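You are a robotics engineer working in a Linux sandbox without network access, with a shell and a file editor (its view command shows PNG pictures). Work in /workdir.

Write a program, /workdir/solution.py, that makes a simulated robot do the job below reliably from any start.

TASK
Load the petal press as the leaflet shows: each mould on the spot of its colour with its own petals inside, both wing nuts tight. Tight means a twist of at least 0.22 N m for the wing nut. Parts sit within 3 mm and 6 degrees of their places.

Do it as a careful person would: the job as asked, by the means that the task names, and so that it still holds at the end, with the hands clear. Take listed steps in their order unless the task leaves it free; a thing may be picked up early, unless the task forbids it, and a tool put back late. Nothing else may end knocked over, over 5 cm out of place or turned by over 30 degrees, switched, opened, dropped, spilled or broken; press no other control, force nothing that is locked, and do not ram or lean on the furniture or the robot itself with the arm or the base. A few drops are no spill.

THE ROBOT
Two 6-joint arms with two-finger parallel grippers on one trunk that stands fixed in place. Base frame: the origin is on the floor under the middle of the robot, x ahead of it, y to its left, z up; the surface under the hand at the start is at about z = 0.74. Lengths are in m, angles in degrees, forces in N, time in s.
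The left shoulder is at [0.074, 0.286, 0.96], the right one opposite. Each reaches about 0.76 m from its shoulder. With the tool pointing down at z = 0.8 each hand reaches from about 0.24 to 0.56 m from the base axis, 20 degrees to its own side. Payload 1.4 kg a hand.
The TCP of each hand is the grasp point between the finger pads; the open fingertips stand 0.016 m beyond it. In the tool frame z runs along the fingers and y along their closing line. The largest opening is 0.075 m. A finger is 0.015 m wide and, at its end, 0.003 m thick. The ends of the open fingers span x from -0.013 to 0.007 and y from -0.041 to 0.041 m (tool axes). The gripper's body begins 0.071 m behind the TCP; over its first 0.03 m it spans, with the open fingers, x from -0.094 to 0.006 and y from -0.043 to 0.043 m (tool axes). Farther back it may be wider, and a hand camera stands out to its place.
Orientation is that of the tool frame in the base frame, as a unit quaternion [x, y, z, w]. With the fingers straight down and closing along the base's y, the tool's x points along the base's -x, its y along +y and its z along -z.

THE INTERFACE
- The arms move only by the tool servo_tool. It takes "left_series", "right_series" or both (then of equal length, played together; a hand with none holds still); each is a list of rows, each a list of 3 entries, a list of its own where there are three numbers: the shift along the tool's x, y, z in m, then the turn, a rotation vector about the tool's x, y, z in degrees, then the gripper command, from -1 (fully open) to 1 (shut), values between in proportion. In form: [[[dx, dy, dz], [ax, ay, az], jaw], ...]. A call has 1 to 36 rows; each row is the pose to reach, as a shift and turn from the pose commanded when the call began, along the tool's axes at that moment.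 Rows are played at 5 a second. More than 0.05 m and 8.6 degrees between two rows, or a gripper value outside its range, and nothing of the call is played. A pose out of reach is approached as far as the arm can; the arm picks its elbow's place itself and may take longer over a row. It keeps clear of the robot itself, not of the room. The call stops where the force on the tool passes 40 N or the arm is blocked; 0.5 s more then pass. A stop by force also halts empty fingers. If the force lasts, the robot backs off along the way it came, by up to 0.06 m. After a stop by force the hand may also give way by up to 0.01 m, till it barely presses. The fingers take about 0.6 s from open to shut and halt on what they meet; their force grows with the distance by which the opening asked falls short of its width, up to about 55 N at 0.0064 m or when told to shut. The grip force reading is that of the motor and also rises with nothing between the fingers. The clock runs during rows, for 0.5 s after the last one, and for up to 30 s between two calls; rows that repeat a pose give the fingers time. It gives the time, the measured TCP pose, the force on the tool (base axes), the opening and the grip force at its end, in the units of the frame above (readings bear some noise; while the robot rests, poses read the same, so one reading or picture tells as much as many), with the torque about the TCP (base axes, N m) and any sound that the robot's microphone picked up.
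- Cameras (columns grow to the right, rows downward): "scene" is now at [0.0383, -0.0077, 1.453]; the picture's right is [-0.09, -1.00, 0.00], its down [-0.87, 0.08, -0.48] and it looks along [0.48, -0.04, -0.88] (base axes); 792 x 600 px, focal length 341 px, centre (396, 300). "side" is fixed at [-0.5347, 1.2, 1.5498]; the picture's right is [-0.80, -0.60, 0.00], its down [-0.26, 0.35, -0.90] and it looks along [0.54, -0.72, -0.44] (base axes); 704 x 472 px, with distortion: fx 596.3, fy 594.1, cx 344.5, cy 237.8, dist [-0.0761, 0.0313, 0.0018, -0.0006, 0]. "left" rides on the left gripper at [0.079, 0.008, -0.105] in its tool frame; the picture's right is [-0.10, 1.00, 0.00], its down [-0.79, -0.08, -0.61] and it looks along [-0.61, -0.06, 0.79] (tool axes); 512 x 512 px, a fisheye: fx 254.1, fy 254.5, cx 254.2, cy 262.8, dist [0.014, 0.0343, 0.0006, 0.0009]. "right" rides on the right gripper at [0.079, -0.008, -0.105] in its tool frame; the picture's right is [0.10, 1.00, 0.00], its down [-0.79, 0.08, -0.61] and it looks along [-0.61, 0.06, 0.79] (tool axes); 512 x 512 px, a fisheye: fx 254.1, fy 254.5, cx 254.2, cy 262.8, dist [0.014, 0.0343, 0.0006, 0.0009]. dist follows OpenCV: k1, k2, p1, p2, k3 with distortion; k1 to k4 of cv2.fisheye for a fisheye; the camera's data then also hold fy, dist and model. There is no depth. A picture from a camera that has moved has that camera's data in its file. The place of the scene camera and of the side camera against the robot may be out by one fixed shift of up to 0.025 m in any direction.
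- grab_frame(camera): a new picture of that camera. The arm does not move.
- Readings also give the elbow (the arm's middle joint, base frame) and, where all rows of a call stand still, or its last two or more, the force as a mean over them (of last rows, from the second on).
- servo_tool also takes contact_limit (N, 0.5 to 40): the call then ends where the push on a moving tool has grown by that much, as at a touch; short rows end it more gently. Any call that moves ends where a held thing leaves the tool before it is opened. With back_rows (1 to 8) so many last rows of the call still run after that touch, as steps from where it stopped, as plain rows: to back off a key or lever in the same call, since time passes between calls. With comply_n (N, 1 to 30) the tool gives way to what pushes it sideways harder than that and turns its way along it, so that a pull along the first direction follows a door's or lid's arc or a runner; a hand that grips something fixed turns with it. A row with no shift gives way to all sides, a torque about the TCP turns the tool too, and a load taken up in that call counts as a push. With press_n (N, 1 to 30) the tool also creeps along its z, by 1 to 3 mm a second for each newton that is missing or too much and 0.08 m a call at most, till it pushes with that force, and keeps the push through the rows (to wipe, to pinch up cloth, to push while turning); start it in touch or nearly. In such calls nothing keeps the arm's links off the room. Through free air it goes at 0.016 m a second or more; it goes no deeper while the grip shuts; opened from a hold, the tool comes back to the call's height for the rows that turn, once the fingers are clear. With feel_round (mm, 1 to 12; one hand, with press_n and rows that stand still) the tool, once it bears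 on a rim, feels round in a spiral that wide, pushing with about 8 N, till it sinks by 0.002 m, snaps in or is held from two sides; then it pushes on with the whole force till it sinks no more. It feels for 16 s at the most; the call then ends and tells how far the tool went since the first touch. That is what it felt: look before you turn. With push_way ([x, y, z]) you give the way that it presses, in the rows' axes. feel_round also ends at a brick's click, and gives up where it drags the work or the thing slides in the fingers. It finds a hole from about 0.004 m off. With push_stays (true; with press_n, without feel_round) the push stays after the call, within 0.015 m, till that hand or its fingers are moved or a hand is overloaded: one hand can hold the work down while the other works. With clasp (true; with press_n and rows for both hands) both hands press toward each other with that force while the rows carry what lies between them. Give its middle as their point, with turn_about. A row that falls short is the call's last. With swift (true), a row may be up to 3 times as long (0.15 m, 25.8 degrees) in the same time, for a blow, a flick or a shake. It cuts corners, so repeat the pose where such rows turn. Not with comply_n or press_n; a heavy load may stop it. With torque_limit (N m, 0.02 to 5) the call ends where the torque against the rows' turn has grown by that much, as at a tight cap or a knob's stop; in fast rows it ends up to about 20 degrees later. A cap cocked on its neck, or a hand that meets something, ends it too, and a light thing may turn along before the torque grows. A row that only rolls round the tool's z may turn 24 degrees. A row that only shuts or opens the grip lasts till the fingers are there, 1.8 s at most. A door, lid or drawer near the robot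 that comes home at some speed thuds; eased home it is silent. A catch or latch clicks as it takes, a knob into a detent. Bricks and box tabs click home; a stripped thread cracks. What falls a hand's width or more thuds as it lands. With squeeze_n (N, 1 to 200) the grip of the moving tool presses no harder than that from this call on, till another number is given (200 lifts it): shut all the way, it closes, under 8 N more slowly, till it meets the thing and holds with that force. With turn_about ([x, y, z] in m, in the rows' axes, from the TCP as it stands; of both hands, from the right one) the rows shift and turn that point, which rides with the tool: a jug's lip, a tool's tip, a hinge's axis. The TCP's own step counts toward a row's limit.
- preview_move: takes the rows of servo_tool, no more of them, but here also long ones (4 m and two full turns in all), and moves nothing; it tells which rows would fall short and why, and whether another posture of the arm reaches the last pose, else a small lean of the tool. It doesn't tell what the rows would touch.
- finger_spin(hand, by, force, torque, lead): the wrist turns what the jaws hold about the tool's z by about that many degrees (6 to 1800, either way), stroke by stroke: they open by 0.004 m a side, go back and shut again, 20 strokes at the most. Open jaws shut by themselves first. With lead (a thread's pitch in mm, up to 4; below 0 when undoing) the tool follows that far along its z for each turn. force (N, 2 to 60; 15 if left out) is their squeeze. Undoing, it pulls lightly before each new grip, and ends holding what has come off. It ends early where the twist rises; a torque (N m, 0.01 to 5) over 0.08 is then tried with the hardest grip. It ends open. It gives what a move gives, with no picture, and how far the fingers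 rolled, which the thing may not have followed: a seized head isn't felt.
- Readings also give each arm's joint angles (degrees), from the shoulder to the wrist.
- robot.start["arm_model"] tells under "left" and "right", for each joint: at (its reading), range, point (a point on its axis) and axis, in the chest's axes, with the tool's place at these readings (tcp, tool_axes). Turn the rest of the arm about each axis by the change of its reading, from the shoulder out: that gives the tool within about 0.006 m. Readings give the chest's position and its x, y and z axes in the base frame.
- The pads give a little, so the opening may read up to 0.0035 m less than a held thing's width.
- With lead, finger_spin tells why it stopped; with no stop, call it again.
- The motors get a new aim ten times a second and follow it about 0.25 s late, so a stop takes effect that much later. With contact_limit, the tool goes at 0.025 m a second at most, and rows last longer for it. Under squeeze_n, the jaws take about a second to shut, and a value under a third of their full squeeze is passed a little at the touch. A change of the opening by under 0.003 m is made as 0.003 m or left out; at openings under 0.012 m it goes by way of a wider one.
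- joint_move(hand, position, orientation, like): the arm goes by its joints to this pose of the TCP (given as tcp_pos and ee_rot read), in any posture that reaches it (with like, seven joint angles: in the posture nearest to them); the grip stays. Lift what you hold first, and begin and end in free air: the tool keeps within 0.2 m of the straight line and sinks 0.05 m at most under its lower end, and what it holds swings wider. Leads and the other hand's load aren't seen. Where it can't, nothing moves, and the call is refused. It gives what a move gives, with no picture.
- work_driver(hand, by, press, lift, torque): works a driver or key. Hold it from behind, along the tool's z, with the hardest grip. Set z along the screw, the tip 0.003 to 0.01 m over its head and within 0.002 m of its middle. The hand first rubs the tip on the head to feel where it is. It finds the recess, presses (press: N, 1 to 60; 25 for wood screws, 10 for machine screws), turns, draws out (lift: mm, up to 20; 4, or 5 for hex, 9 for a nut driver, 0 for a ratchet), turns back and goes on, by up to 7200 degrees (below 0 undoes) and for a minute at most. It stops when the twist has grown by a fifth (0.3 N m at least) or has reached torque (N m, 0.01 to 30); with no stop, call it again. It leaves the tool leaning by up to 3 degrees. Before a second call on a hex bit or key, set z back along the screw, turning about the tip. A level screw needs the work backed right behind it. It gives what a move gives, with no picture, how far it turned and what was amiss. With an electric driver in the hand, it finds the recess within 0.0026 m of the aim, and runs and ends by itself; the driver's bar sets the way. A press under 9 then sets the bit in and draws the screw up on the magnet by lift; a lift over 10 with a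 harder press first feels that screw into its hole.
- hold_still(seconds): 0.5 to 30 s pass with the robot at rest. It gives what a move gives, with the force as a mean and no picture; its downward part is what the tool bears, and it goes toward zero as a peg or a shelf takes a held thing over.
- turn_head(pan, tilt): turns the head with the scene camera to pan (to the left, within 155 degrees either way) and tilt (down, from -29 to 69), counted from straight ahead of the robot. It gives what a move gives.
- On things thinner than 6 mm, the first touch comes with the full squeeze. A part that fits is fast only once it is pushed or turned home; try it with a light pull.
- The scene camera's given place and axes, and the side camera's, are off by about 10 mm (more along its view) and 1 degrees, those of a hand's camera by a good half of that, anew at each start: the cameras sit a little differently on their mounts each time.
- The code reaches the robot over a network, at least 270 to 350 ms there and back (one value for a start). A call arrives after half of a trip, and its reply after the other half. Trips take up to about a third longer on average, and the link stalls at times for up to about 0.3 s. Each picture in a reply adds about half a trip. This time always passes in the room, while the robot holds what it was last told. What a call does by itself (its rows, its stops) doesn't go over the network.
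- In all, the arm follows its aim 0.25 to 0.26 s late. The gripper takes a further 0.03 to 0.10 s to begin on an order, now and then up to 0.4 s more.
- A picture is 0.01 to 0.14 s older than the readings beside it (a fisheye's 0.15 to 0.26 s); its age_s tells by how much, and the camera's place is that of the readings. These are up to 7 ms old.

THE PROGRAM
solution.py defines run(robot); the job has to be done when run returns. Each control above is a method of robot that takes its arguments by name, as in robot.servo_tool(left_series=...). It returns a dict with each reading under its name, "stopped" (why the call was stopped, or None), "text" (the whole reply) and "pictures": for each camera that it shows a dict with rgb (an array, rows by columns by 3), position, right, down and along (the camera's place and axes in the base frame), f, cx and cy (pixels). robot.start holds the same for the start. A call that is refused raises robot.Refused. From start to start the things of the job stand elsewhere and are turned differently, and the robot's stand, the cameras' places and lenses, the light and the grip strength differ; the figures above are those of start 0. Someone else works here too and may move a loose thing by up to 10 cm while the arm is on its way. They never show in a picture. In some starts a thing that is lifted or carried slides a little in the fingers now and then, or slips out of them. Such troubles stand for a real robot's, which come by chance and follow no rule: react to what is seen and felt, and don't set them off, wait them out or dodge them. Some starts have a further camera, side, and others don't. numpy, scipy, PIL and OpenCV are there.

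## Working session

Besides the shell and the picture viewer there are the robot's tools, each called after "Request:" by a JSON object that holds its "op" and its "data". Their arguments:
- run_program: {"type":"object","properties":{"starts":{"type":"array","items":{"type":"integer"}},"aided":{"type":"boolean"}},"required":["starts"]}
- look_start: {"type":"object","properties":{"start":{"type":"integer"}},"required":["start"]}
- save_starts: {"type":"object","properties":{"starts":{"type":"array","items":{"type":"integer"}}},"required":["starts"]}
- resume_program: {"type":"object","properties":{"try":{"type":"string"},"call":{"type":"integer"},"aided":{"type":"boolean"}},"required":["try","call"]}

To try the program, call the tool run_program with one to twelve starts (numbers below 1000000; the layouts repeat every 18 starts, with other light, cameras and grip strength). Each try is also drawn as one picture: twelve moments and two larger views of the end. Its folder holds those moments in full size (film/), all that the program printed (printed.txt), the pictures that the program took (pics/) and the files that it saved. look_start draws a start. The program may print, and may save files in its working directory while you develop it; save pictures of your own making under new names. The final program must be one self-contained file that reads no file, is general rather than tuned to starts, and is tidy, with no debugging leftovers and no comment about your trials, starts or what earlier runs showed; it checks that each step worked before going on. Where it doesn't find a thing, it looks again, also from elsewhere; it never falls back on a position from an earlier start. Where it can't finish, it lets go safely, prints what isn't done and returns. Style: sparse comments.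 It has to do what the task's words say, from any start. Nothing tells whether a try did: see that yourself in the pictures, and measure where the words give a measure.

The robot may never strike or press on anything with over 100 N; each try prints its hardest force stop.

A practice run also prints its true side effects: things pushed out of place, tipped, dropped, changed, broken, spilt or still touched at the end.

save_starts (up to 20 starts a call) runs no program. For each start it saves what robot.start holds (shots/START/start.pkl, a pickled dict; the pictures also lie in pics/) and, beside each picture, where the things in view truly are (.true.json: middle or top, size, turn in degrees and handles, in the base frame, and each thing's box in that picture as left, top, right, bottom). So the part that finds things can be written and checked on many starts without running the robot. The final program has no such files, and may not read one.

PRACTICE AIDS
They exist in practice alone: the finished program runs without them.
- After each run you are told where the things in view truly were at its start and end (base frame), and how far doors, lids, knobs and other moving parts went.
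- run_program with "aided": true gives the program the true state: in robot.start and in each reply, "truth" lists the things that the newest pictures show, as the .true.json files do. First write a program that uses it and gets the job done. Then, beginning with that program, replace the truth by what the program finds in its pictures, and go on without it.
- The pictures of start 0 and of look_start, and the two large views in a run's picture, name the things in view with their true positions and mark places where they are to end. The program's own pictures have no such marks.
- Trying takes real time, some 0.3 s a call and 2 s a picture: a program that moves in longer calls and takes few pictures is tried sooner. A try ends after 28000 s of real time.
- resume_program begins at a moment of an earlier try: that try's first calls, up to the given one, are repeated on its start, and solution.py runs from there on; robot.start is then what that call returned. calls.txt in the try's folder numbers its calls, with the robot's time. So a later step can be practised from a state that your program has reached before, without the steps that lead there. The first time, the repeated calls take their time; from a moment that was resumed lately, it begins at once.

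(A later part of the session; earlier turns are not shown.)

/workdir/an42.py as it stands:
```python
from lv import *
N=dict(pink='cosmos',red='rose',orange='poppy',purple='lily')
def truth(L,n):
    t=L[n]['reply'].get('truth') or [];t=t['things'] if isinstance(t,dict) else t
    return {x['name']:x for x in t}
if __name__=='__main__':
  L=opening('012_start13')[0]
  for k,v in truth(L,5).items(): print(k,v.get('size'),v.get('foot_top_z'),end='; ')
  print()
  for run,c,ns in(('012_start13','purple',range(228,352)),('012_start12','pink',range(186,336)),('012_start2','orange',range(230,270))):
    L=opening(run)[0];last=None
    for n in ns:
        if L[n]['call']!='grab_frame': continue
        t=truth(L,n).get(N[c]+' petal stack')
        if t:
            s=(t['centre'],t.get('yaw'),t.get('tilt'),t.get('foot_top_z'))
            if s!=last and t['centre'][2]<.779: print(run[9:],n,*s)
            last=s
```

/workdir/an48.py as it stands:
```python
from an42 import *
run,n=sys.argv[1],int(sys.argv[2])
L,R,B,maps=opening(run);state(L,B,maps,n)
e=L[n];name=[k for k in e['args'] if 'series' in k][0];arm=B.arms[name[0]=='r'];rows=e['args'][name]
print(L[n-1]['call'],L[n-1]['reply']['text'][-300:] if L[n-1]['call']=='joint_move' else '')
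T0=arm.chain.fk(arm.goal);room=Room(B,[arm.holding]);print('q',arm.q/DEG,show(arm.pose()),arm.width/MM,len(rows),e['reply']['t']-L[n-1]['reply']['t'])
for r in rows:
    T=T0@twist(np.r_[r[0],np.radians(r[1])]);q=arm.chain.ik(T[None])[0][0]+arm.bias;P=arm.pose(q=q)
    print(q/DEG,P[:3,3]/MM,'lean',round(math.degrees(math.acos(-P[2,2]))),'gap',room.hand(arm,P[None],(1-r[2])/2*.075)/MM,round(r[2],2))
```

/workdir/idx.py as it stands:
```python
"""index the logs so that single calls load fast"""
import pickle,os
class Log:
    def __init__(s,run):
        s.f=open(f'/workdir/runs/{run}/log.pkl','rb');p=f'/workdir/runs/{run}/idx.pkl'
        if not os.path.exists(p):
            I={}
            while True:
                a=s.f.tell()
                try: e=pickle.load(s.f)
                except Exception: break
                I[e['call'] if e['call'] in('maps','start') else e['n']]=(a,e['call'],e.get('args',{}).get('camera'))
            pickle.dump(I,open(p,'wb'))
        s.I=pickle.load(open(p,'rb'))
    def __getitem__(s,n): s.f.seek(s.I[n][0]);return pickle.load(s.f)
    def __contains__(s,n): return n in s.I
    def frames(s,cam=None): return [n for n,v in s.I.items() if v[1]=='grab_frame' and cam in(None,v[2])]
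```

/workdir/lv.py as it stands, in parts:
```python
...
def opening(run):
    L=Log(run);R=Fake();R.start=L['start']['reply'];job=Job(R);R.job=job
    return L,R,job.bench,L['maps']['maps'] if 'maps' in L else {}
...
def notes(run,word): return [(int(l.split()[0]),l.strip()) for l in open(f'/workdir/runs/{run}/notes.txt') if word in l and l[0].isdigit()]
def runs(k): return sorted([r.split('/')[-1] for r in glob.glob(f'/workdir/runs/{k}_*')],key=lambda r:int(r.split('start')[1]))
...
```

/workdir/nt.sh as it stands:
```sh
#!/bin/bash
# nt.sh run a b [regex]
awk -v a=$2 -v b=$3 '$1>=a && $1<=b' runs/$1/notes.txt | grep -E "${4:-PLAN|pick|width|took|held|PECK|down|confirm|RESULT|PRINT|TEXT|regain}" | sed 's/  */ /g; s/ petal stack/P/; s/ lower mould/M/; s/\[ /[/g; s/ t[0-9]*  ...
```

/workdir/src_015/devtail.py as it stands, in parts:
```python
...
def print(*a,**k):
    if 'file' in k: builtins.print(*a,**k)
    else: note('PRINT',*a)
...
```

```bash
cd /workdir && ./nt.sh 015_start34 343 358 'PLAN|pick|took|held|TEXT|PRINT|width' 200; echo; ./nt.sh 015_start22 395 425 'PLAN|pick|took|held|TEXT|PRINT|PECK|down|RESULT|confirm' 170; echo; ./nt.sh 015_start22 590 650 'PLAN|pick|took|held|TEXT|PRINT|PECK|down|RESULT|confirm|TWISTED|WRENCH|THREAD' 170;echo; ./nt.sh 015_start20 305 365 'PLAN|pick|took|TEXT|PRINT|seek|missed: \[\(' 170
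```

```text
343 PLAN teal lid right 15 54.0 2.9 True (345.9 154.0 0.0 y-83.3 t0.0) (468.7 -113.3 34.9 y-98.6 t0.2)
350 TEXT servo_tool ['stops so far: 1, the hardest at 40 N', 'stopped in row 6 (right hand): the force on the tool passed its limit at 40 N (the readings are from after the stop); the commanded pose i
350 PRINT the right arm stopped in row 6 (right hand): the force on the tool passed its limit at 40 N (the readings are from after the stop); the commanded pose is now the measured one
351 TEXT servo_tool ['stops so far: 1, the hardest at 40 N']
352 PLAN teal lid right 22 54.0 5.2 True (346.4 154.6 0.1 y-83.3 t0.0) (468.7 -113.4 34.9 y-98.6 t0.2)
353 TEXT joint_move ['stops so far: 1, the hardest at 40 N']
354 TEXT servo_tool ['stops so far: 1, the hardest at 40 N']
356 TEXT servo_tool ['stops so far: 1, the hardest at 40 N']
357 TEXT servo_tool ['stops so far: 1, the hardest at 40 N']
358 pick teal lid off [3.3 -0.3 -0.3] [-0.3 0.5 0.4] support 0.97

397 pick sleeve 2 off [-0.1 -0.1 0.5] [-0.1 -0.1 -0.1] support 0.93
399 took sleeve 2 [-3. 0.3 35.9] 0.95
402 held sleeve 2 [2.4 0.1 84.8] 0.85 [-3.4 0.5 36. ]
406 PECK sleeve 2 0 1.32 [0.3 -2. 66.7] [-1. 0.2 -0.1] 0.79 [-3.5 0.5 36.3]
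410 PECK sleeve 2 1 11.5 [-0.4 0.3 56.5] [-0.1 -0.4 -0.1] 0.79 [-3.7 0.5 36.1]
412 PECK sleeve 2 1 17.19 [0.1 0.3 50.8] [-0.1 -0.4 -0.2] 0.79 [-3.8 0.6 36.1]
413 down [0.4 0.3 0.3]
416 confirm sleeve 2 0.23 0.25 [0.1 -0.2 0. 0. 0. -0. ]
416 RESULT sleeve 2 True False [0.6 -0. 0. ] [0.1 -0. 0.1] support 0.11 0.23
416 PRINT sleeve 2 is not seated
419 PLAN sleeve 2 right -20 17.5 4.6 True (401.7 -232.4 16.1 y-104.5 t0.3) (401.5 -233.1 16.1 y-89.6 t0.2)

591 PECK nut 1 4 3.42 [-1.7 0.9 10.6] [-0.4 0.6 0.3] 0.64 [1.5 0.8 20.8]
595 PECK nut 1 5 3.32 [0.7 -1. 10.7] [-0.5 0.5 0.3] 0.73 [1.6 0.8 20.6]
599 PECK nut 1 6 3.57 [-0.6 1.7 10.4] [-0.6 0.3 0.1] 0.73 [1.5 0.8 20.7]
602 THREAD 14.33
606 PECK nut 1 7 3.08 [-1.9 -1.7 10.9] [-0.6 0.6 0.2] 0.66 [1.6 0.7 20.3]
610 PECK nut 1 8 7.0 [1.6 0.9 7. ] [-0.4 0.3 0.4] 0.68 [1.7 0.7 20.4]
613 THREAD 4.36
613 down [0.5 -1.6 4.4]
616 confirm nut 1 0.85 0.25 [0.5 -0.5 0.8 0. 0.1 0.2]
616 RESULT nut 1 True True [1.3 -0.2 -0.6] [-0.8 1.6 0.6] support 0.82 0.85
616 PLAN nut 2 right 0 16.0 2.1 True (416.8 -439.0 0.0 y-2.4 t0.0) (399.3 15.4 69.4 y135.5 t0.2)
619 PRINT nut 2 is not as it was
621 PLAN nut 2 right 8 16.0 4.0 True (423.9 -433.1 0.0 y-5.2 t0.0) (398.9 15.0 69.5 y60.5 t0.2)
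627 pick nut 2 off [-14. 2.2 11.4] [0.7 -2.8 0. ] support 0.72
630 pick nut 2 off [-14. 1.7 10.6] [0.2 -2.2 -0.4] support 0.67
633 pick nut 2 off [-12.4 2. 10.1] [-0.2 -0.9 -0.3] support 0.73
636 pick nut 2 off [-12.5 1.9 10.2] [-0.1 -1.1 -0.1] support 0.68
637 PRINT the fingers do not get round nut 2
639 PLAN nut 2 right 22 16.0 5.6 True (424.7 -432.4 0.0 y-5.4 t0.0) (398.9 15.0 69.5 y60.5 t0.2)
645 pick nut 2 off [1.4 0.3 0.3] [-0.4 0.2 -0.1] support 0.66
647 took nut 2 [6.4 0.9 18.9] 0.79
650 held nut 2 [-2. 1.3 23.1] 0.65 [6.8 0.8 19. ]

305 PLAN pinkP right 34 24.0 6.0 True (523.8 -348.5 16.0 y-74.3 t0.0) (557.1 3.8 27.9 y-90.9 t0.0)
311 track right camera 0.74 missed: [('blueM', 27, 0.32), ('pinkP', 58, 0.36)]
311 seek pinkP 0.32 (539.8 -343.3 0.0 y-75.0 t0.0)
311 PRINT pinkP is not as it was
313 seek pinkP 0.57 (523.6 -349.0 16.0 y-73.4 t0.0)
315 seek pinkP 0.85 (534.0 -356.7 0.0 y-75.0 t0.0)
315 PLAN pinkP right 34 24.0 9.1 True (534.0 -356.7 0.0 y-75.0 t0.0) (557.0 4.1 27.9 y-90.9 t0.0)
318 track right camera 0.72 missed: [('pinkP', 54, 0.03)]
318 seek pinkP 0.53 (523.1 -349.0 16.0 y-75.0 t0.0)
318 PRINT pinkP is not as it was
320 seek pinkP 0.6 (523.6 -348.8 16.0 y-75.0 t0.0)
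322 seek pinkP 0.85 (534.0 -356.7 0.0 y-75.0 t0.0)
322 PLAN pinkP right 0 42.0 10.6 False (534.0 -356.7 0.0 y-75.0 t0.0) (400.0 -20.0 0.0 y-60.0 t0.0)
325 track right camera 0.84 missed: [('base', 23, 0.18)]
328 pick pinkP off [1.6 -2.8 6.4] [0.9 0.4 0.4] support 0.48
331 pick pinkP off [1.1 -3.4 6.1] [0.5 0.3 -0.1] support 0.48
334 pick pinkP off [-0.1 0.7 5.6] [-0. -0.1 -0.1] support 0.48
337 pick pinkP off [1.2 -2.2 5.8] [0.3 0.1 -0.2] support 0.48
338 PRINT the fingers do not get round pinkP
340 track right camera 0.93 missed: [('base', 22, 0.2), ('pinkP', 57, 0.39)]
340 PLAN pinkP right -10 42.0 10.5 False (530.2 -359.0 0.0 y-72.6 t0.0) (380.0 -20.0 0.0 y150.0 t0.0)
344 track right camera 0.94 missed: [('base', 12, 0.11), ('pinkP', 57, 0.0)]
344 seek pinkP 0.7 (524.1 -348.6 16.0 y-73.4 t0.0)
344 PRINT pinkP is not as it was
346 PLAN pinkP right -20 42.0 8.9 True (523.7 -348.6 16.0 y-74.0 t0.0) (556.9 4.1 27.9 y-90.8 t0.0)
353 pick pinkP off [0.4 1.4 -3.4] [-0. -0.2 -0.2] support 0.87
356 pick pinkP off [0.4 -0. 3.5] [0.2 0.2 -0.1] support 0.94
359 pick pinkP off [-0.8 0.4 -2.4] [-0. -0.1 0.2] support 0.91
362 pick pinkP off [-0.2 -1.5 1.4] [-0. 0.3 0.1] support 0.96
364 took pinkP [-5.9 -0. 19.7] 0.83
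```

```bash
cd /workdir && ./nt.sh 015_start35 40 144 'PLAN|took|held|TEXT|PRINT|PECK|down|RESULT' 150; cat src/world.py | sed -n 1,95p
```

```text
40 RESULT blueM True True [0.6 0.5 0.3] [0.1 0.3 0.4] support 0.98 0.95
40 PLAN yellowM right 15 54.0 2.6 True (396.8 130.1 -0.0 y-165.7 t0.0) (398.8 -256.3 16.1 y-91.2 t0.0)
57 took yellowM [3. -0.6 23.6] 0.08
60 held yellowM [-2.1 -2.3 23.2] 0.76 [-1. 0.2 18. ]
64 PECK yellowM 0 0.0 [-0.4 1.2 4.9] [0.3 -0. -0. ] 0.85 [-0.9 0.3 18.1]
68 PECK yellowM 1 0.09 [0.8 1.3 4.7] [0.3 -0.5 -0. ] 0.79 [-0.9 0.3 18.4]
72 PECK yellowM 2 -0.19 [-0.1 -0.5 5.1] [0.2 0.2 -0. ] 0.85 [-1. 0.3 18.2]
76 PECK yellowM 3 -0.19 [0.7 0.5 5.2] [0.1 0. -0.2] 0.75 [-0.9 0.3 18.2]
80 PECK yellowM 4 -0.3 [-0.7 1.2 5.1] [0.5 -0.2 0. ] 0.83 [-1. 0.3 18.1]
84 PECK yellowM 5 -0.19 [0.3 -2.3 5. ] [-0.1 0.4 -0.1] 0.84 [-1. 0.3 18.2]
88 PECK yellowM 6 -0.27 [-0.3 1.3 5.2] [0.1 0. -0. ] 0.85 [-1. 0.3 18.1]
92 PECK yellowM 7 -0.41 [-0.6 1.3 5.2] [0.5 0.1 0. ] 0.82 [-1. 0.3 18.1]
96 PECK yellowM 8 -0.22 [1.4 0.8 5.1] [0.3 0.1 -0.2] 0.72 [-0.9 0.3 18.3]
100 PECK yellowM 9 -1.04 [-3.1 3.4 5.6] [0.8 0.6 -0.1] 0.88 [-1. 0.3 18.1]
108 PRINT yellowM does not go in
110 PLAN yellowM right 15 54.0 4.6 True (396.6 128.6 -0.0 y-165.6 t0.0) (398.5 -257.1 16.0 y-91.2 t0.0)
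121 took yellowM [6.6 0.1 22.3] 0.57
124 held yellowM [-0.3 2.2 17.8] 0.78 [7.1 0.2 23.9]
128 PECK yellowM 0 -2.53 [-1.7 3.2 7.2] [0.7 0.6 -0.4] 0.85 [6.9 0.2 24.3]
132 PECK yellowM 1 -2.14 [-1.6 1.2 6.9] [0.3 0.4 0. ] 0.82 [6.8 0.2 24.6]
136 PECK yellowM 2 -1.99 [-0.8 1.3 6.7] [0.4 0.5 -0.3] 0.83 [6.7 0.2 24.8]
140 PECK yellowM 3 3.26 [1.3 0.7 1.6] [0.2 0.1 0.1] 0.88 [6.6 0.2 25. ]
141 down [0.4 1. 2.4]
144 RESULT yellowM True True [0.6 0.6 1.2] [-0.1 0.1 0.2] support 0.98 0.98
144 PLAN whiteM left 0 54.0 5.5 False (328.7 215.7 0.0 y114.6 t0.0) (300.0 60.0 0.0 y180.0 t0.0)


# ---------------------------------------------------------------- what is where: one Kalman filter

def lever(link, start, end):
    link = link.copy()
    link[:3] += np.cross(link[3:].T, end - start).T
    return link


def sigmas(xy, z, tilt, yaw):
    return np.array([xy * MM, xy * MM, z * MM, tilt * DEG, tilt * DEG, yaw * DEG])


class Body:
    """A rigid thing whose pose is estimated against its parent: the room, the press or a hand."""

    def __init__(self, world, name, kind=None, shape=None, paint=None):
        self.world, self.name, self.kind, self.shape, self.paint = world, name, kind, shape, paint
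        self.at = world.claim(self, 6)
        self.parent, self.local, self.seat = None, np.eye(4), None
        self.known = self.sure = False
        self.seen, self.support = 0, 0.0

    def put(self, T, sigma, parent=None):
        self.local = T if parent is None else inv(parent.pose()) @ T
        self.parent, self.known, self.seat = parent, True, None
        self.world.reset(self.at, sigma)

    def yaw_doubt(self, rim):
        """The turn in degrees that shifts the rim by so many millimetres."""
        return 0.01 if self.kind in ROUND else rim * MM / self.shape.radius / DEG

    def move(self, T):
        self.local = twist(untwist(self.local @ inv(self.pose()) @ T))

    def forget(self):
        self.local, self.parent, self.known, self.seat = self.pose(), None, False, None

    def hang(self, parent):
        """Changes the parent, and keeps the pose and all that is known about it."""
        T, L = self.pose(), self.link()
        if parent is not None:
            L -= lever(parent.link(), parent.pose()[:3, 3], T[:3, 3])
        F = np.eye(len(self.world.P))
        F[self.at] = np.kron(np.eye(2), T[:3, :3].T) @ L
        self.world.P = F @ self.world.P @ F.T
        self.local, self.parent = T if parent is None else inv(parent.pose()) @ T, parent

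    def doubt(self, shifts, turns, about):
        """Allows for shifts, and turns about a point, of about these sizes in the room's axes."""
        T, turns = self.pose(), np.reshape(turns, (-1, 3))
        V = np.r_[np.c_[shifts, np.zeros_like(shifts)], np.c_[np.cross(turns, T[:3, 3] - about), turns]]
        V = V @ np.kron(np.eye(2), T[:3, :3])
        self.world.P[np.ix_(self.at, self.at)] += V.T @ V

    def pose(self, x=None):
        T = self.local if x is None else self.local @ twist(x[self.at])
        return T if self.parent is None else self.parent.pose(x) @ T

    def link(self):
        T = self.pose()
        if self.parent is None:
            L = np.zeros((6, len(self.world.P)))
        else:
            L = lever(self.parent.link(), self.parent.pose()[:3, 3], T[:3, 3])
        L[:3, self.at[:3]] = L[3:, self.at[3:]] = T[:3, :3]
        return L

    def absorb(self, x):
        self.local = twist(untwist(self.local @ twist(x[self.at])))

    def missed(self):
        return self.seen >= 12 and self.support < 0.42

    def gone(self):
        return self.seen >= (20 if self.seat is None else 50) and self.support < 0.18


class World:
    NOISE = 3.0

    def __init__(self):
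        self.nodes, self.P = [], np.zeros((0, 0))

    def claim(self, node, size):
        self.nodes.append(node)
        self.P = np.pad(self.P, (0, size))
        index = np.arange(len(self.P) - size, len(self.P))
        self.reset(index, 1e-5)
        return index

    def reset(self, index, sigma):
        self.fade(index, 0.0, sigma)
```

```bash
cd /workdir && ./nt.sh 015_start35 41 60 '.' 190 | cut -c1-170; python an48.py 015_start34 350 | cut -c1-120 | head -9;  python - <<'E'
from an42 import *
L=opening('015_start35')[0]
for n in range(44,60): r=L[n]['reply'];print(n,L[n]['call'],r.get('right_tcp_pos'),r.get('right_joint angles'),r.get('right_wrist_force'),truth(L,n).get('yellow lower mould',{}).get('centre'))
E
python lv.py 015_start22 619 627 636 645 o k=4 s=2 f=b.png; python lv.py 015_start20 308 311 313 353 o k=4 s=2 f=c.png; python -c "
import cv2,numpy as np;cv2.imwrite('a.png',np.vstack([cv2.imread('b.png'),cv2.imread('c.png')]))"
```

```text
42 rest [0.1 0. -0.5 0.3 0.1 0.2] [-0.1 1.1 2. ]
43 track right camera 0.93 missed: []
44 rest [0. -0. -0.4 0.1 0.1 0.2] [1. 1.3 2.4]
46 track right camera 0.93 missed: []
46 pick yellowM off [-1.5 0.6 -1.4] [-0.2 -0.2 0.2] support 0.88
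49 track right camera 0.88 missed: []
49 pick yellowM off [-4.1 2.2 -6.2] [-0.3 -0.8 0. ] support 0.85
52 track right camera 0.92 missed: []
52 pick yellowM off [8.1 -2. 7.4] [0.6 1.2 -0.6] support 0.92
55 track right camera 0.92 missed: []
55 pick yellowM off [-1.9 0. -1.7] [-0.2 -0.6 0.3] support 0.88
56 width 53.4 54.0 36.1
57 track right camera 0.88 missed: [('yellowM', 121, 0.08)]
57 took yellowM [3. -0.6 23.6] 0.08
59 rest [0. 0.3 0.2 -0.3 0. -0.2] [-1.1 -0.1 -2.3]
60 track right camera 0.76 missed: [('yellowM', 109, 0.14)]
60 regain 0.14
60 track right camera 0.79 missed: []
60 held yellowM [-2.1 -2.3 23.2] 0.76 [-1. 0.2 18. ]
servo_tool 
q [ 58.1  75.9  26.6  60.6 -12.3 -36. ] (345.8 151.7 34.0 y100.4 t165.2) 75.1 12 2.1000000000000227
[ 58.5  76.5  27.9  60.  -11.  -35.3] [342.7 148.1 763.8] lean 13 gap [4.7] -0.97
[ 57.7  73.7  30.5  56.9 -13.2 -37. ] [351.1 156.  777.6] lean 17 gap [15.] -0.97
[ 58.5  76.6  28.6  59.1 -11.  -35.3] [342.7 148.1 759.4] lean 13 gap [4.7] -0.97
[ 57.7  73.9  31.1  56.1 -13.2 -37. ] [351.1 156.1 773.2] lean 17 gap [15.] -0.97
[ 58.5  76.8  29.3  58.3 -11.  -35.3] [342.6 148.  754.9] lean 13 gap [-50.] -0.97
[ 57.7  74.1  31.8  55.3 -13.2 -37. ] [351.2 156.1 768.7] lean 17 gap [4.7] -0.97
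[ 58.5  76.9  29.6  57.9 -11.  -35.3] [342.6 148.  752.7] lean 13 gap [-50.2] -0.97
44 servo_tool [0.3995, 0.1501, 0.8025] [53.7, 73.4, 0.0, 28.3, 60.9, 101.8, 37.7] [7.1, 11.1, -0.7] [0.406, 0.127, 0.753]
45 servo_tool [0.3975, 0.1462, 0.7714] [53.7, 73.9, 0.0, 34.2, 55.6, 101.8, 37.5] [-9.4, -12.1, -0.4] [0.406, 0.127, 0.753]
46 grab_frame None None None [0.406, 0.127, 0.753]
47 servo_tool [0.3965, 0.1441, 0.7734] [53.6, 73.8, 0.0, 34.0, 56.5, 101.7, 37.4] [0.0, 0.4, -1.5] [0.406, 0.127, 0.753]
48 servo_tool [0.3964, 0.1446, 0.7668] [53.6, 74.1, 0.0, 34.9, 55.2, 101.5, 37.7] [-5.0, -6.4, -1.4] [0.406, 0.127, 0.753]
49 grab_frame None None None [0.406, 0.127, 0.753]
50 servo_tool [0.395, 0.1428, 0.7681] [53.6, 73.6, 0.0, 35.5, 55.5, 101.6, 37.7] [3.0, 4.5, -2.0] [0.406, 0.127, 0.753]
51 servo_tool [0.4027, 0.1507, 0.7831] [53.6, 73.2, 0.0, 33.2, 55.6, 102.0, 37.9] [-7.1, -9.2, 0.8] [0.406, 0.127, 0.753]
52 grab_frame None None None [0.406, 0.127, 0.753]
53 servo_tool [0.4029, 0.1498, 0.7911] [53.5, 73.2, 0.0, 31.4, 57.7, 102.1, 37.9] [6.1, 6.5, 0.4] [0.406, 0.127, 0.753]
54 servo_tool [0.3981, 0.1475, 0.773] [53.7, 74.8, 0.0, 32.2, 56.8, 101.6, 37.6] [8.3, 13.3, -1.9] [0.406, 0.127, 0.753]
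55 grab_frame None None None [0.406, 0.127, 0.753]
56 servo_tool [0.3976, 0.1477, 0.7741] [53.7, 74.7, 0.0, 32.1, 57.0, 101.5, 37.6] [-4.0, -6.1, -1.1] [0.408, 0.129, 0.761]
57 grab_frame None None None [0.408, 0.129, 0.761]
58 servo_tool [0.3945, 0.143, 0.7841] [53.6, 74.5, 0.0, 30.0, 60.6, 101.4, 37.6] [-2.5, -2.9, -1.7] [0.404, 0.124, 0.771]
59 servo_tool [0.4078, -0.259, 0.8008] [8.2, 25.1, 0.0, 116.0, 33.2, 78.3, -81.5] [2.8, 0.2, -0.2] [0.406, -0.255, 0.793]
```

View /workdir/a.png

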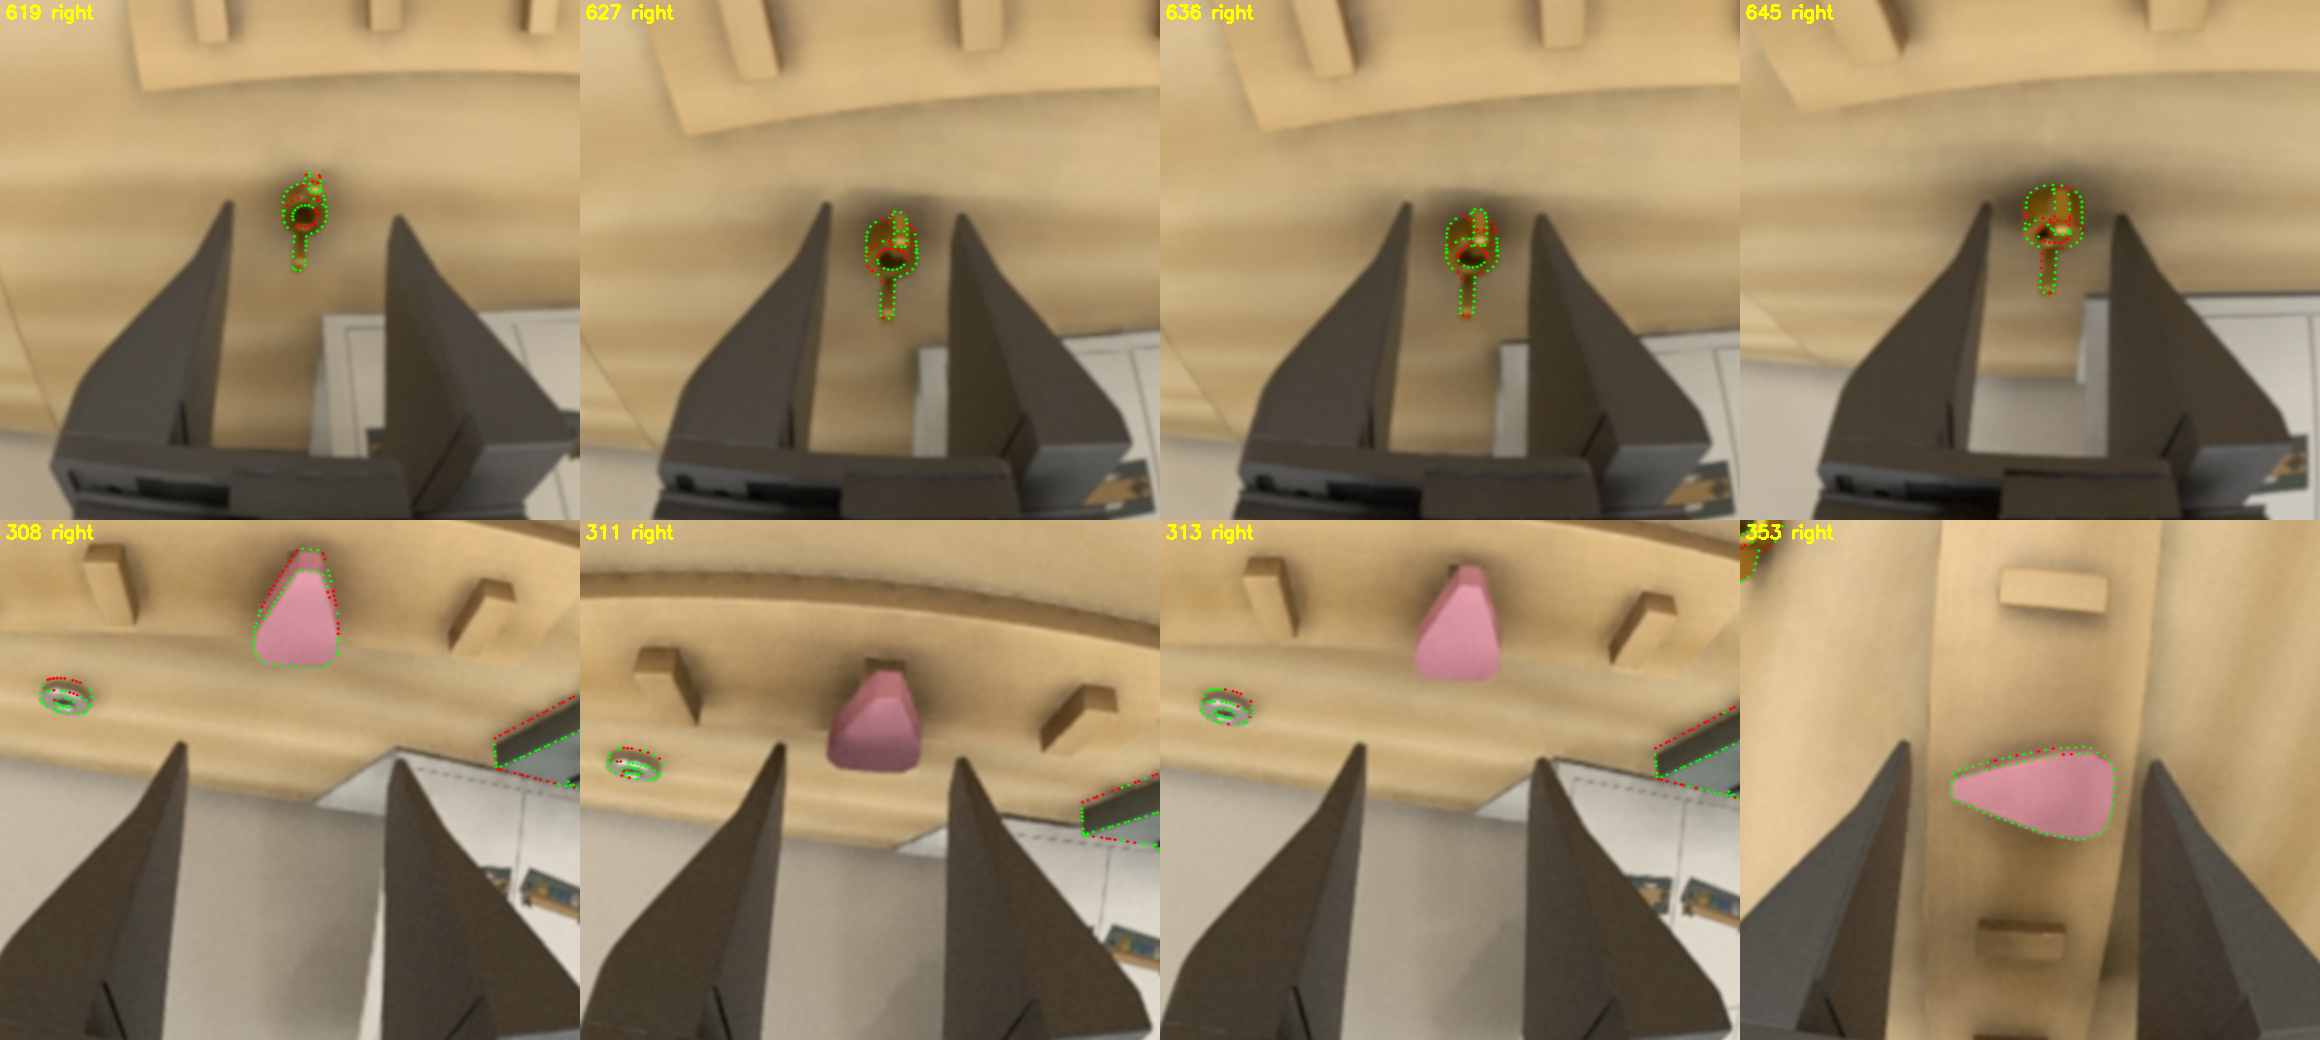

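```bash
cd /workdir && cat > an53.py <<'E'
from an42 import *
for K in sys.argv[1:]:
  D=[]
  for run in runs(K):
    L,R,B,maps=opening(run)
    for n,l in notes(run,' pick '):
        c=L[n]['args']['camera'];q=L[n-1]['reply'][c+'_joint angles']
        off=np.array(l.split('off [')[1].split(']')[0].split(),float);D.append((q[3],*off))
  D=np.array(D)
  for a,b in((0,36),(36,42),(42,50),(50,60),(60,75),(75,95),(95,180)):
    m=(D[:,0]>=a)&(D[:,0]<b)
    if m.any(): print(K,a,b,m.sum(),np.percentile(abs(D[m,1:]),50,axis=0),np.percentile(abs(D[m,1:]),90,axis=0))
E
python an53.py 015 012; sed -n 80,170p src/find.py; grep -n "def glide" -A14 src_012/arm.py; grep -n "def peck" -A22 src_012/job.py
```

```text
015 0 36 12 [1.6 1.2 1.5] [4.1 2.  6.1]
015 36 42 35 [1.1 0.9 1.8] [2.7 2.2 4.1]
015 42 50 73 [1.1 0.9 1.4] [2.2 2.9 4. ]
015 50 60 52 [0.9 0.8 1.7] [3.1 2.6 4.4]
015 60 75 123 [0.9 0.7 1.4] [2.9 1.9 3.2]
015 75 95 198 [0.6 0.8 1. ] [1.9 2.  2.4]
015 95 180 237 [0.7 0.7 0.8] [1.9 2.1 2.3]
012 0 36 33 [1.1 0.5 1.6] [3.5 2.  4.7]
012 36 42 18 [1.5 0.6 2.4] [3.9 1.1 3.9]
012 42 50 21 [1.1 0.6 1.5] [2.9 1.6 4. ]
012 50 60 61 [0.8 0.8 1.8] [2.5 2.3 3.9]
012 60 75 50 [1.1 0.6 1.5] [2.1 1.5 3.6]
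012 75 95 67 [0.8 1.  1.4] [2.4 2.  3.2]
012 95 180 72 [0.6 0.6 0.8] [1.9 2.3 1.9]
                value = np.clip((math.log(105) - light) / 0.3, 0, 1) * (1 - self.like("brass") * (light > math.log(70)))
            else:
                wanted, wood = hue(PAINTS[paint]), hue(PAINTS["wood"])
                apart = math.hypot(wanted[0] - wood[0], wanted[1] - wood[1])
                off = np.hypot(self.hue[0] - wanted[0], self.hue[1] - wanted[1]) / max(0.16, 0.45 * apart)
                dim = (light - wanted[2]) / (0.75 if paint == "brass" else 0.55)
                value = 1 / (1 + np.square(np.square(off)) + np.square(np.square(dim)))
            self.maps[paint] = (value * self.shown).astype(np.float32)
        return self.maps[paint]

    def moved(self, P, z):
        """Points slid along their lines of sight to a height."""
        return self.eye + (P - self.eye) * (z - self.eye[2]) / (P[..., 2:] - self.eye[2])

    def covered(self, things):
        mask = np.zeros(CELLS, np.uint8)
        for shape, T in things:
            for _, corners, _ in shape.solids:
                P = apply(T, corners)
                if P[:, 2].max() < self.eye[2] - 0.01:
                    outline = np.stack(cell_of(self.moved(P, self.level))[::-1], -1)
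                    cv2.fillConvexPoly(mask, cv2.convexHull(outline.astype(np.int32)), 1)
        return mask > 0

    def guesses(self, body, area, count):
        groups = probes(body)
        first = cv2.blur(self.like(groups[0][1]), ({"bar": 11, "lid": 19}.get(body.kind, 7),) * 2) * area
        if body.kind == "bar":
            first *= first >= cv2.dilate(first, disc(10 * MM))
        else:
            first[1::2] = first[:, 1::2] = 0
        seeds = np.argwhere(first > 0.25)
        turns = {"base": 120, "bar": 360, "lid": 12, "lower": 12, "petal": 24}.get(body.kind, 1)
        yaws = np.arange(turns) * 2 * math.pi / turns
        R = rot_axis(2, yaws)[:, :2, :2]
        pad = 140
        flat_seeds = (seeds + pad) @ (CELLS[1] + 2 * pad, 1)
        score = np.zeros((len(seeds), turns), np.float32)
        for points, paint, weight in groups:
            like = np.pad(self.like(paint), pad).ravel()
            for p in (points - groups[0][0]) * MM / CELL:
                offset = np.rint(R @ p).astype(int) @ (CELLS[1] + 2 * pad, 1)
                score += weight / len(points) * like[flat_seeds[:, None] + offset]
        found = []
        while len(found) < count and score.size and score.max() > 0.25:
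            i, k = np.unravel_index(score.argmax(), score.shape)
            xy = seeds[i] * CELL + CORNER - R[k] @ groups[0][0][0] * MM
            found.append((score[i, k] / sum(max(g[2], 0) for g in groups), np.r_[xy, self.level], yaws[k]))
            score[norm(seeds - seeds[i]) * CELL < 24 * MM] = 0
        return [f for f in found if f[0] > found[0][0] - 0.3]

    def find(self, body, area, others, floors):
        """The best match of a part as (score, pose); it may lie on the given floors or on other things."""
        best = (0.0, None)
        for colour, P, yaw in self.guesses(body, area, 4):
            reach = cast(self.eye, P[None], others)[0][0] if others else np.inf
            under = self.eye[2] + (P - self.eye)[2] * reach
            for floor in floors + [under] * (TABLE < float(under) < TABLE + 0.07):
                x, y, _ = self.moved(P, floor + HEIGHT[body.kind] * MM * (0.5 if body.kind == "sleeve" else 0.8))
                fit, T = best_turn(self.view, body, flat(x, y, floor, yaw), others)
                shown = min(1, in_view(self.view, body.shape, T, others) + 0.15)
                best = max(best, ((0.7 * fit + 0.3 * colour) * shown, T), key=lambda b: b[0])
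        return best


def snap(view, shape, T, others, reach, swing):
    """Slides and turns a level part until its edges meet the picture's."""
    pixel = norm(view.pose[:3, 3] - T[:3, 3]) / view.lens.f[0]
    score = 0.0
    for step in (max(1.6 * pixel, reach / 4), 0.6 * pixel):
        edges = view.edges([(shape, T)], others, np.clip(shape.radius / pixel / 9, 1, 10))
        if len(edges) < 10:
            return 0.0, T
        turn = max(step / shape.radius, swing / 4)
        trials = grid(span(reach, step), span(reach, step), [0], [0], [0], span(swing, turn))
        fits = view.sweep(edges, [T], T[:3, 3], trials, max(1.2, 0.9 * step / pixel))
        score, x = fits.max(), trials[fits.argmax()]
        T = pose(rot(x[3:]) @ T[:3, :3], T[:3, 3] + x[:3])
        reach, swing = min(reach, step), min(swing, turn)
    return score, T


def best_turn(view, body, T, others):
    turns, swing = {"base": (1, 3), "bar": (1, 1.5), "lid": (8, 22), "lower": (8, 22), "petal": (6, 25),
                    "nut": (6, 15)}.get(body.kind, (1, 0))
    period, reach = math.pi if body.kind == "nut" else 2 * math.pi, 7 * MM * (body.seat is None)
    return max((snap(view, body.shape, T @ flat(0, 0, 0, period * k / turns), others, reach, swing * DEG)
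                for k in range(turns)), key=lambda s: s[0])
151:    def glide(self, T, step=6 * MM, press=0.0):
152-        """Straight up or down to a pose, with a push at the end if asked."""
153-        height = self.pose()[2, 3] - T[2, 3]
154-        heights = np.linspace(height, 0, int(abs(height) / step) + 3)[1:]
155-        path = self.led([self.near(raised(T, h), 0.0) for h in heights])
156-        self.play(path + [path[-1] + self.strain(path[-1], T[:3, 3], f) for f in np.linspace(0, press, 2 + int(press))])
157-
158-    def rise(self, height):
159-        self.glide(raised(self.pose(), height))
160-
161-    def jaws(self, opening, **options):
162-        """Opens or shuts the fingers with the arm slack where it stands."""
163-        self.play([self.q - self.bias] * 2 + [(self.q - self.bias, opening)] * 3, **options)
164-
165-    def rates(self, q, point):
149:    def peck(self, arm, body, seat, aim, attempt):
150-        entry = ENTRY[body.kind] * MM
151-        for depth, enough in PECKS.get(body.kind, DEEP_PECKS):
152-            arm.glide(self.carried(body, aim, entry - depth * MM), 2 * MM, 0.0 if body.kind == "petal" else 1.5)
153-            self.watch(arm)
154-            off, sunk = self.offset(body, seat), entry - self.height(body, seat) > enough * MM
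155-            note("PECK", body.name, attempt, (entry - self.height(body, seat)) / MM, off[:3] / MM, off[3:] / DEG, round(body.support, 2), body.local[:3, 3] / MM)
156-            if body.kind == "petal":
157-                return (sunk or attempt > 1) and norm(off[:2]) < (0.9 + 0.15 * attempt) * MM and abs(off[5]) < 2.5 * DEG
158-            if not sunk or norm(off[:2]) > 4 * MM:
159-                return False
160-        return body.kind != "nut" or self.start_thread(arm, body, seat)
161-
162-    def insert(self, arm, body, seat):
163-        """Comes down on the place again and again, a little aside each time, until the part goes in."""
164-        entry, learnt = ENTRY[body.kind] * MM, np.zeros(6)
165-        self.go(arm, self.carried(body, seat, entry + 14 * MM))
166-        self.watch(arm)
167-        note("held", body.name, self.offset(body, seat)[:3] / MM, round(body.support, 2), body.local[:3, 3] / MM)
168-        for attempt in range(10):
169-            if self.base.gone() or body.gone():
170-                break
171-            reach, way = 0.6 * MM * math.sqrt(max(0, attempt - 1)) * (body.kind != "petal"), 2.4 * attempt
```

```bash
cd /workdir && for r in runs/015_* runs/012_*; do echo -n "${r#runs/}: "; grep -E "PECK nut|THREAD" $r/notes.txt | tr -d '[]' | awk '{if($3=="PECK") printf "%s%s(%s,%s) ", ($6==0?"| ":""), $7,$8,$9; else printf "T%s ",$4}'; echo; done
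```

```text
015_start19: 
015_start20: | 0.3(3.7,-1.9) 6.84(-0.,-0.1) T6.95 | 5.87(0.4,0.) T7.51 
015_start22: | 2.83(-0.4,-1.8) 2.97(0.2,-2.5) 2.81(0.5,-3.1) 3.61(-0.2,1.5) T11.8 3.42(-1.7,0.9) 3.32(0.7,-1.) 3.57(-0.6,1.7) T14.33 3.08(-1.9,-1.7) 7.0(1.6,0.9) T4.36 | 0.5(3.6,-0.8) 0.49(3.5,-0.2) 7.05(0.8,-0.4) T6.38 
015_start24: | 9.08(0.8,0.1) T5.92 | 5.85(0.5,0.1) T7.28 
015_start29: | 7.71(0.8,0.1) T6.42 | 0.06(2.8,0.7) -0.46(3.4,0.3) -0.29(1.6,0.8) 5.93(-0.5,0.4) T7.87 
015_start31: 
015_start32: | -0.41(2.7,-1.4) -0.5(1.2,-1.5) 6.27(-0.3,-0.1) T7.67 | -0.3(2.,4.3) 6.61(-0.3,0.) T8.32 
015_start33: | 6.96(-0.3,-0.5) T6.73 | 7.05(0.3,0.) T7.71 
015_start34: | 2.23(-0.9,-2.9) 7.29(0.6,1.) T5.1 | 6.88(0.1,-0.3) T7.27 
015_start35: | 7.67(-0.4,0.4) T6.62 | 1.16(0.4,1.7) 0.59(2.1,2.6) 1.05(-1.,-0.5) 7.89(0.3,0.4) T6.51 
012_start1: 
012_start12: | 2.09(-0.8,-0.6) 8.67(0.5,0.2) T5.87 | -0.13(2.7,-0.5) 6.47(-1.,0.1) T7.36 
012_start13: 
012_start2: 
012_start4: 
012_start7: | 1.12(1.6,0.9) 7.97(-0.1,-0.1) T7.19 | 0.64(-0.9,1.7) 7.08(0.1,0.1) T7.11 
```

```bash
cd /workdir && for r in runs/015_*; do echo -n "${r#runs/}: "; grep -E "track head" $r/notes.txt | grep -v "missed: \[\]" | sed 's/track head camera//; s/missed://' | tr -d "'" | tail -3 | tr '\n' ';' | cut -c1-330; echo; done; cat mock.py; sed -n 95,169p src/world.py
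```

```text
015_start19: 582 t1399  0.76  [(yellow lid, 36, 0.07)];717 t1714  0.79  [(yellow lid, 36, 0.21)];851 t2027  0.78  [(yellow lid, 36, 0.25)];

015_start20: 1135 t2890  0.8  [(blue lid, 21, 0.42)];

015_start22: 883 t2397  0.76  [(blue lid, 17, 0.39), (yellow lid, 16, 0.39)];

015_start24: 829 t2120  0.65  [(blue lid, 16, 0.3)];

015_start29: 
015_start31: 
015_start32: 860 t2244  0.77  [(white lid, 19, 0.38), (blue lid, 18, 0.4), (yellow lid, 18, 0.36)];

015_start33: 
015_start34: 
015_start35: 
"""dry run of the job on explored layouts (layouts.pkl), with ideal arms and no pictures: mock.py 0 1 2 [v] [r=seed]"""
from lv import *
import dev
V='v' in sys.argv;O=dict(a.split('=') for a in sys.argv if '=' in a);LAY=pickle.load(open('layouts.pkl','rb'))
def nt(*a):
    if V or a[0] in('PLAN','WRENCH'): OUT.append(a)
dev.note=nt
R=opening('009_start0')[1];R.Refused=KeyError
def dry(s,seed):
    job=Job(R);B=job.bench;restore(B,*LAY[s]);stat=dict(rows=0,gap=(9,))
    if seed:
        g=np.random.default_rng(seed*100+s)
        for b in B.lowers+B.lids+B.nuts: b.local=b.local@flat(0,0,0,g.uniform(0,6.3))
        if g.random()<.3: B.base.local=B.base.local@flat(0,0,0,math.pi)
    for b in B.parts:
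        if not b.known: b.put(flat(.52,-.345,TABLE),1e-3)
    def play(s,path,**k):
        qs=[s.q]
        for e in path:
            q,s.opening=e if isinstance(e,tuple) else (e,s.opening)
            qs+=[(qs[-1]+q)/2,q];stat['rows']+=1
        if len(path)>6:
            r=Room(B,B.parts+[B.board],.7);r.ROBOT_FRONT=-1
            stat['gap']=min(stat['gap'],(round(float(r.hand(s,np.array([s.pose(q=q) for q in qs]),s.width).min()/MM),1),OUT[-1][1] if OUT else ''))
        s.q=s.goal=q;s.parked=False
        if 'squeeze_n' in k: s.width=job.w
        elif s.opening>0: s.width=s.opening
    Arm.play=play;Arm.led=lambda s,p:list(p);Arm.strain=lambda *a,**k:0;Arm.anchor=lambda *a:True
    def look(s,arm,wanted=None):
        for b in s.parts: b.seen,b.support=20,1.
    def confirm(s,view,arm,body,T,sigma,least): body.move(T);return True
    def survey(s): s.changed=False
    Bench.look=look;Bench.survey=survey;Bench.picture=Bench.follow=lambda *a:None;Bench.confirm=confirm
    g0=job.grasp;turn={}
    def grasp(arm,body,grip): job.w=grip.width-MM;return g0(arm,body,grip)
    def stroke(s):
        r=s.heading(s.arm.pose())-s.low;s.arm.play(s.swing(s.arm.pose(),s.low));turn[s.nut]=turn.get(s.nut,[])+[round(r/DEG)];return sum(turn[s.nut])>2100
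    job.grasp=grasp;Tightening.stroke=stroke;job.PATIENCE=4
    t=time.time()
    for arm in B.arms[::-1]: list(job.look_round(arm, ((0.15, 0.92, 0.0, 0.075), (0.25, 0.88, 0.9, 0.0), (0.12, 0.87, -1.3, 0.04))))
    job.work();print('==',s,seed,round(time.time()-t),'s',stat,[len(v) for v in turn.values()]);return job
if __name__=='__main__':
  for s in [int(a) for a in sys.argv[1:] if a.isdigit()]:
   for seed in eval(O.get('r','[0]')):
    OUT=[];seen=set();dev.print=lambda *a:(str(a) in seen or 'loaded' in str(a) or 'Not done' in str(a) or print(*a),seen.add(str(a)))
    dry(s,seed)
    if V:
        for o in OUT: print(*o)
    elif 'q' not in sys.argv: print('   ',' '.join('%s:%s%d/%.0f%s'%(o[1][:3],o[2][0],o[3],o[5],('x' if o[4]==44 else '')+('' if o[6] else '>')) if o[0]=='PLAN' else 'W%s%d/%d'%(o[1][0],o[2],o[4]-o[3]) for o in OUT if o[0]!='PLAN' or o[5]>5 or not o[6]))

    def fade(self, index, keep, sigma):
        self.P[index] *= keep
        self.P[:, index] *= keep
        self.P[index, index] += (1 - keep ** 2) * np.square(sigma)

    def loosen(self, index, sigma):
        self.P[index, index] += np.square(sigma)

    def absorb(self, x, P):
        for node in self.nodes:
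            node.absorb(x)
        self.P = (P + P.T) / 2


class Match:
    """Brings the modelled edges onto one picture; x is the correction of the world found so far."""

    def __init__(self, world, view, camera, bodies, screens=()):
        self.world, self.view, self.camera, self.bodies, self.screens = world, view, camera, bodies, screens
        self.x = np.zeros(len(world.P))
        self.P = world.P.copy()

    def model(self, x, bodies):
        return self.camera.pose(x), [b.pose(x) for b in bodies]

    def edges(self, bodies, spacing):
        self.view.pose = self.camera.pose(self.x)
        others = [(b.shape, b.pose(self.x)) for b in self.bodies if b not in bodies]
        others += [(shape, node.pose(self.x)) for shape, node in self.screens if node not in bodies]
        return self.view.edges([(b.shape, b.pose(self.x)) for b in bodies], others, spacing)

    def search(self, bodies, spacing, least=1.2, rounds=4):
        """Tries a grid along the most uncertain directions, as long as these shift the edges by pixels."""
        for _ in range(rounds):
            edges = self.edges(bodies, spacing)
            if len(edges) < 8:
                return
            plain = (edges.inner != edges.outer) & ~edges.shiny
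            edges = edges[plain] if plain.sum() > 40 else edges
            edges = edges[::len(edges) // 160 + 1]
            eye, poses = self.model(self.x, bodies)
            P, uv, normal, J = self.view.place(edges, poses)
            eye, own = eye[:3, 3], self.camera.link()
            links = np.array([lever(b.link(), T[:3, 3], eye) - own for b, T in zip(bodies, poses)])
            G = (np.concatenate([J, np.cross((P - eye)[:, None], J)], 2) @ links[edges.owner]).reshape(-1, len(self.x))
            root = np.linalg.cholesky(self.P)
            M = G @ root
            size, way = np.linalg.eigh(M.T @ M / len(edges))
            size, way = np.sqrt(size[-3:]), root @ way[:, -3:]
            if size[-1] < least:
                return
            step = max(1.5, (np.prod(6.5 * size + 2) / 2500) ** (1 / 3))
            trials = grid(*[span(3.2, step / s) for s in size])
            moved = (uv + (trials @ (G @ way).T).reshape(len(trials), -1, 2)).astype(np.float32)
            fits = self.view.contrast(edges, moved, normal.astype(np.float32), max(1.8, 0.9 * step))
            score = fits @ edges.weight / edges.weight.sum() - 0.006 * (trials ** 2).sum(1)
            self.x = self.x + way @ trials[score.argmax()]
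            self.P = self.P - way * (size ** 2 / (size ** 2 + (0.65 * step) ** 2)) @ way.T

    def fit(self, bodies, spacing=4.0, windows=(3, 2, 1.4, 1, 0.8, 0.7)):
        """Returns the share of the edge samples that the picture confirms."""
        edges = self.edges(bodies, spacing)
        for b in bodies:
            b.seen, b.support = 0, 0.0
        if len(edges) < 6:
            return 0.0
        links = [node.link() for node in (self.camera, *bodies)]
        self.x, H, good = self.view.fit(edges, lambda x: self.model(x, bodies), links,
                                        np.linalg.inv(self.world.P) * World.NOISE, self.x, windows)
        self.P = np.linalg.inv(H) * World.NOISE
        for i in np.unique(edges.owner):
            mine = edges.owner == i
            bodies[i].seen, bodies[i].support = mine.sum(), np.average(good[mine], weights=edges.weight[mine])
        return np.average(good, weights=edges.weight)
```

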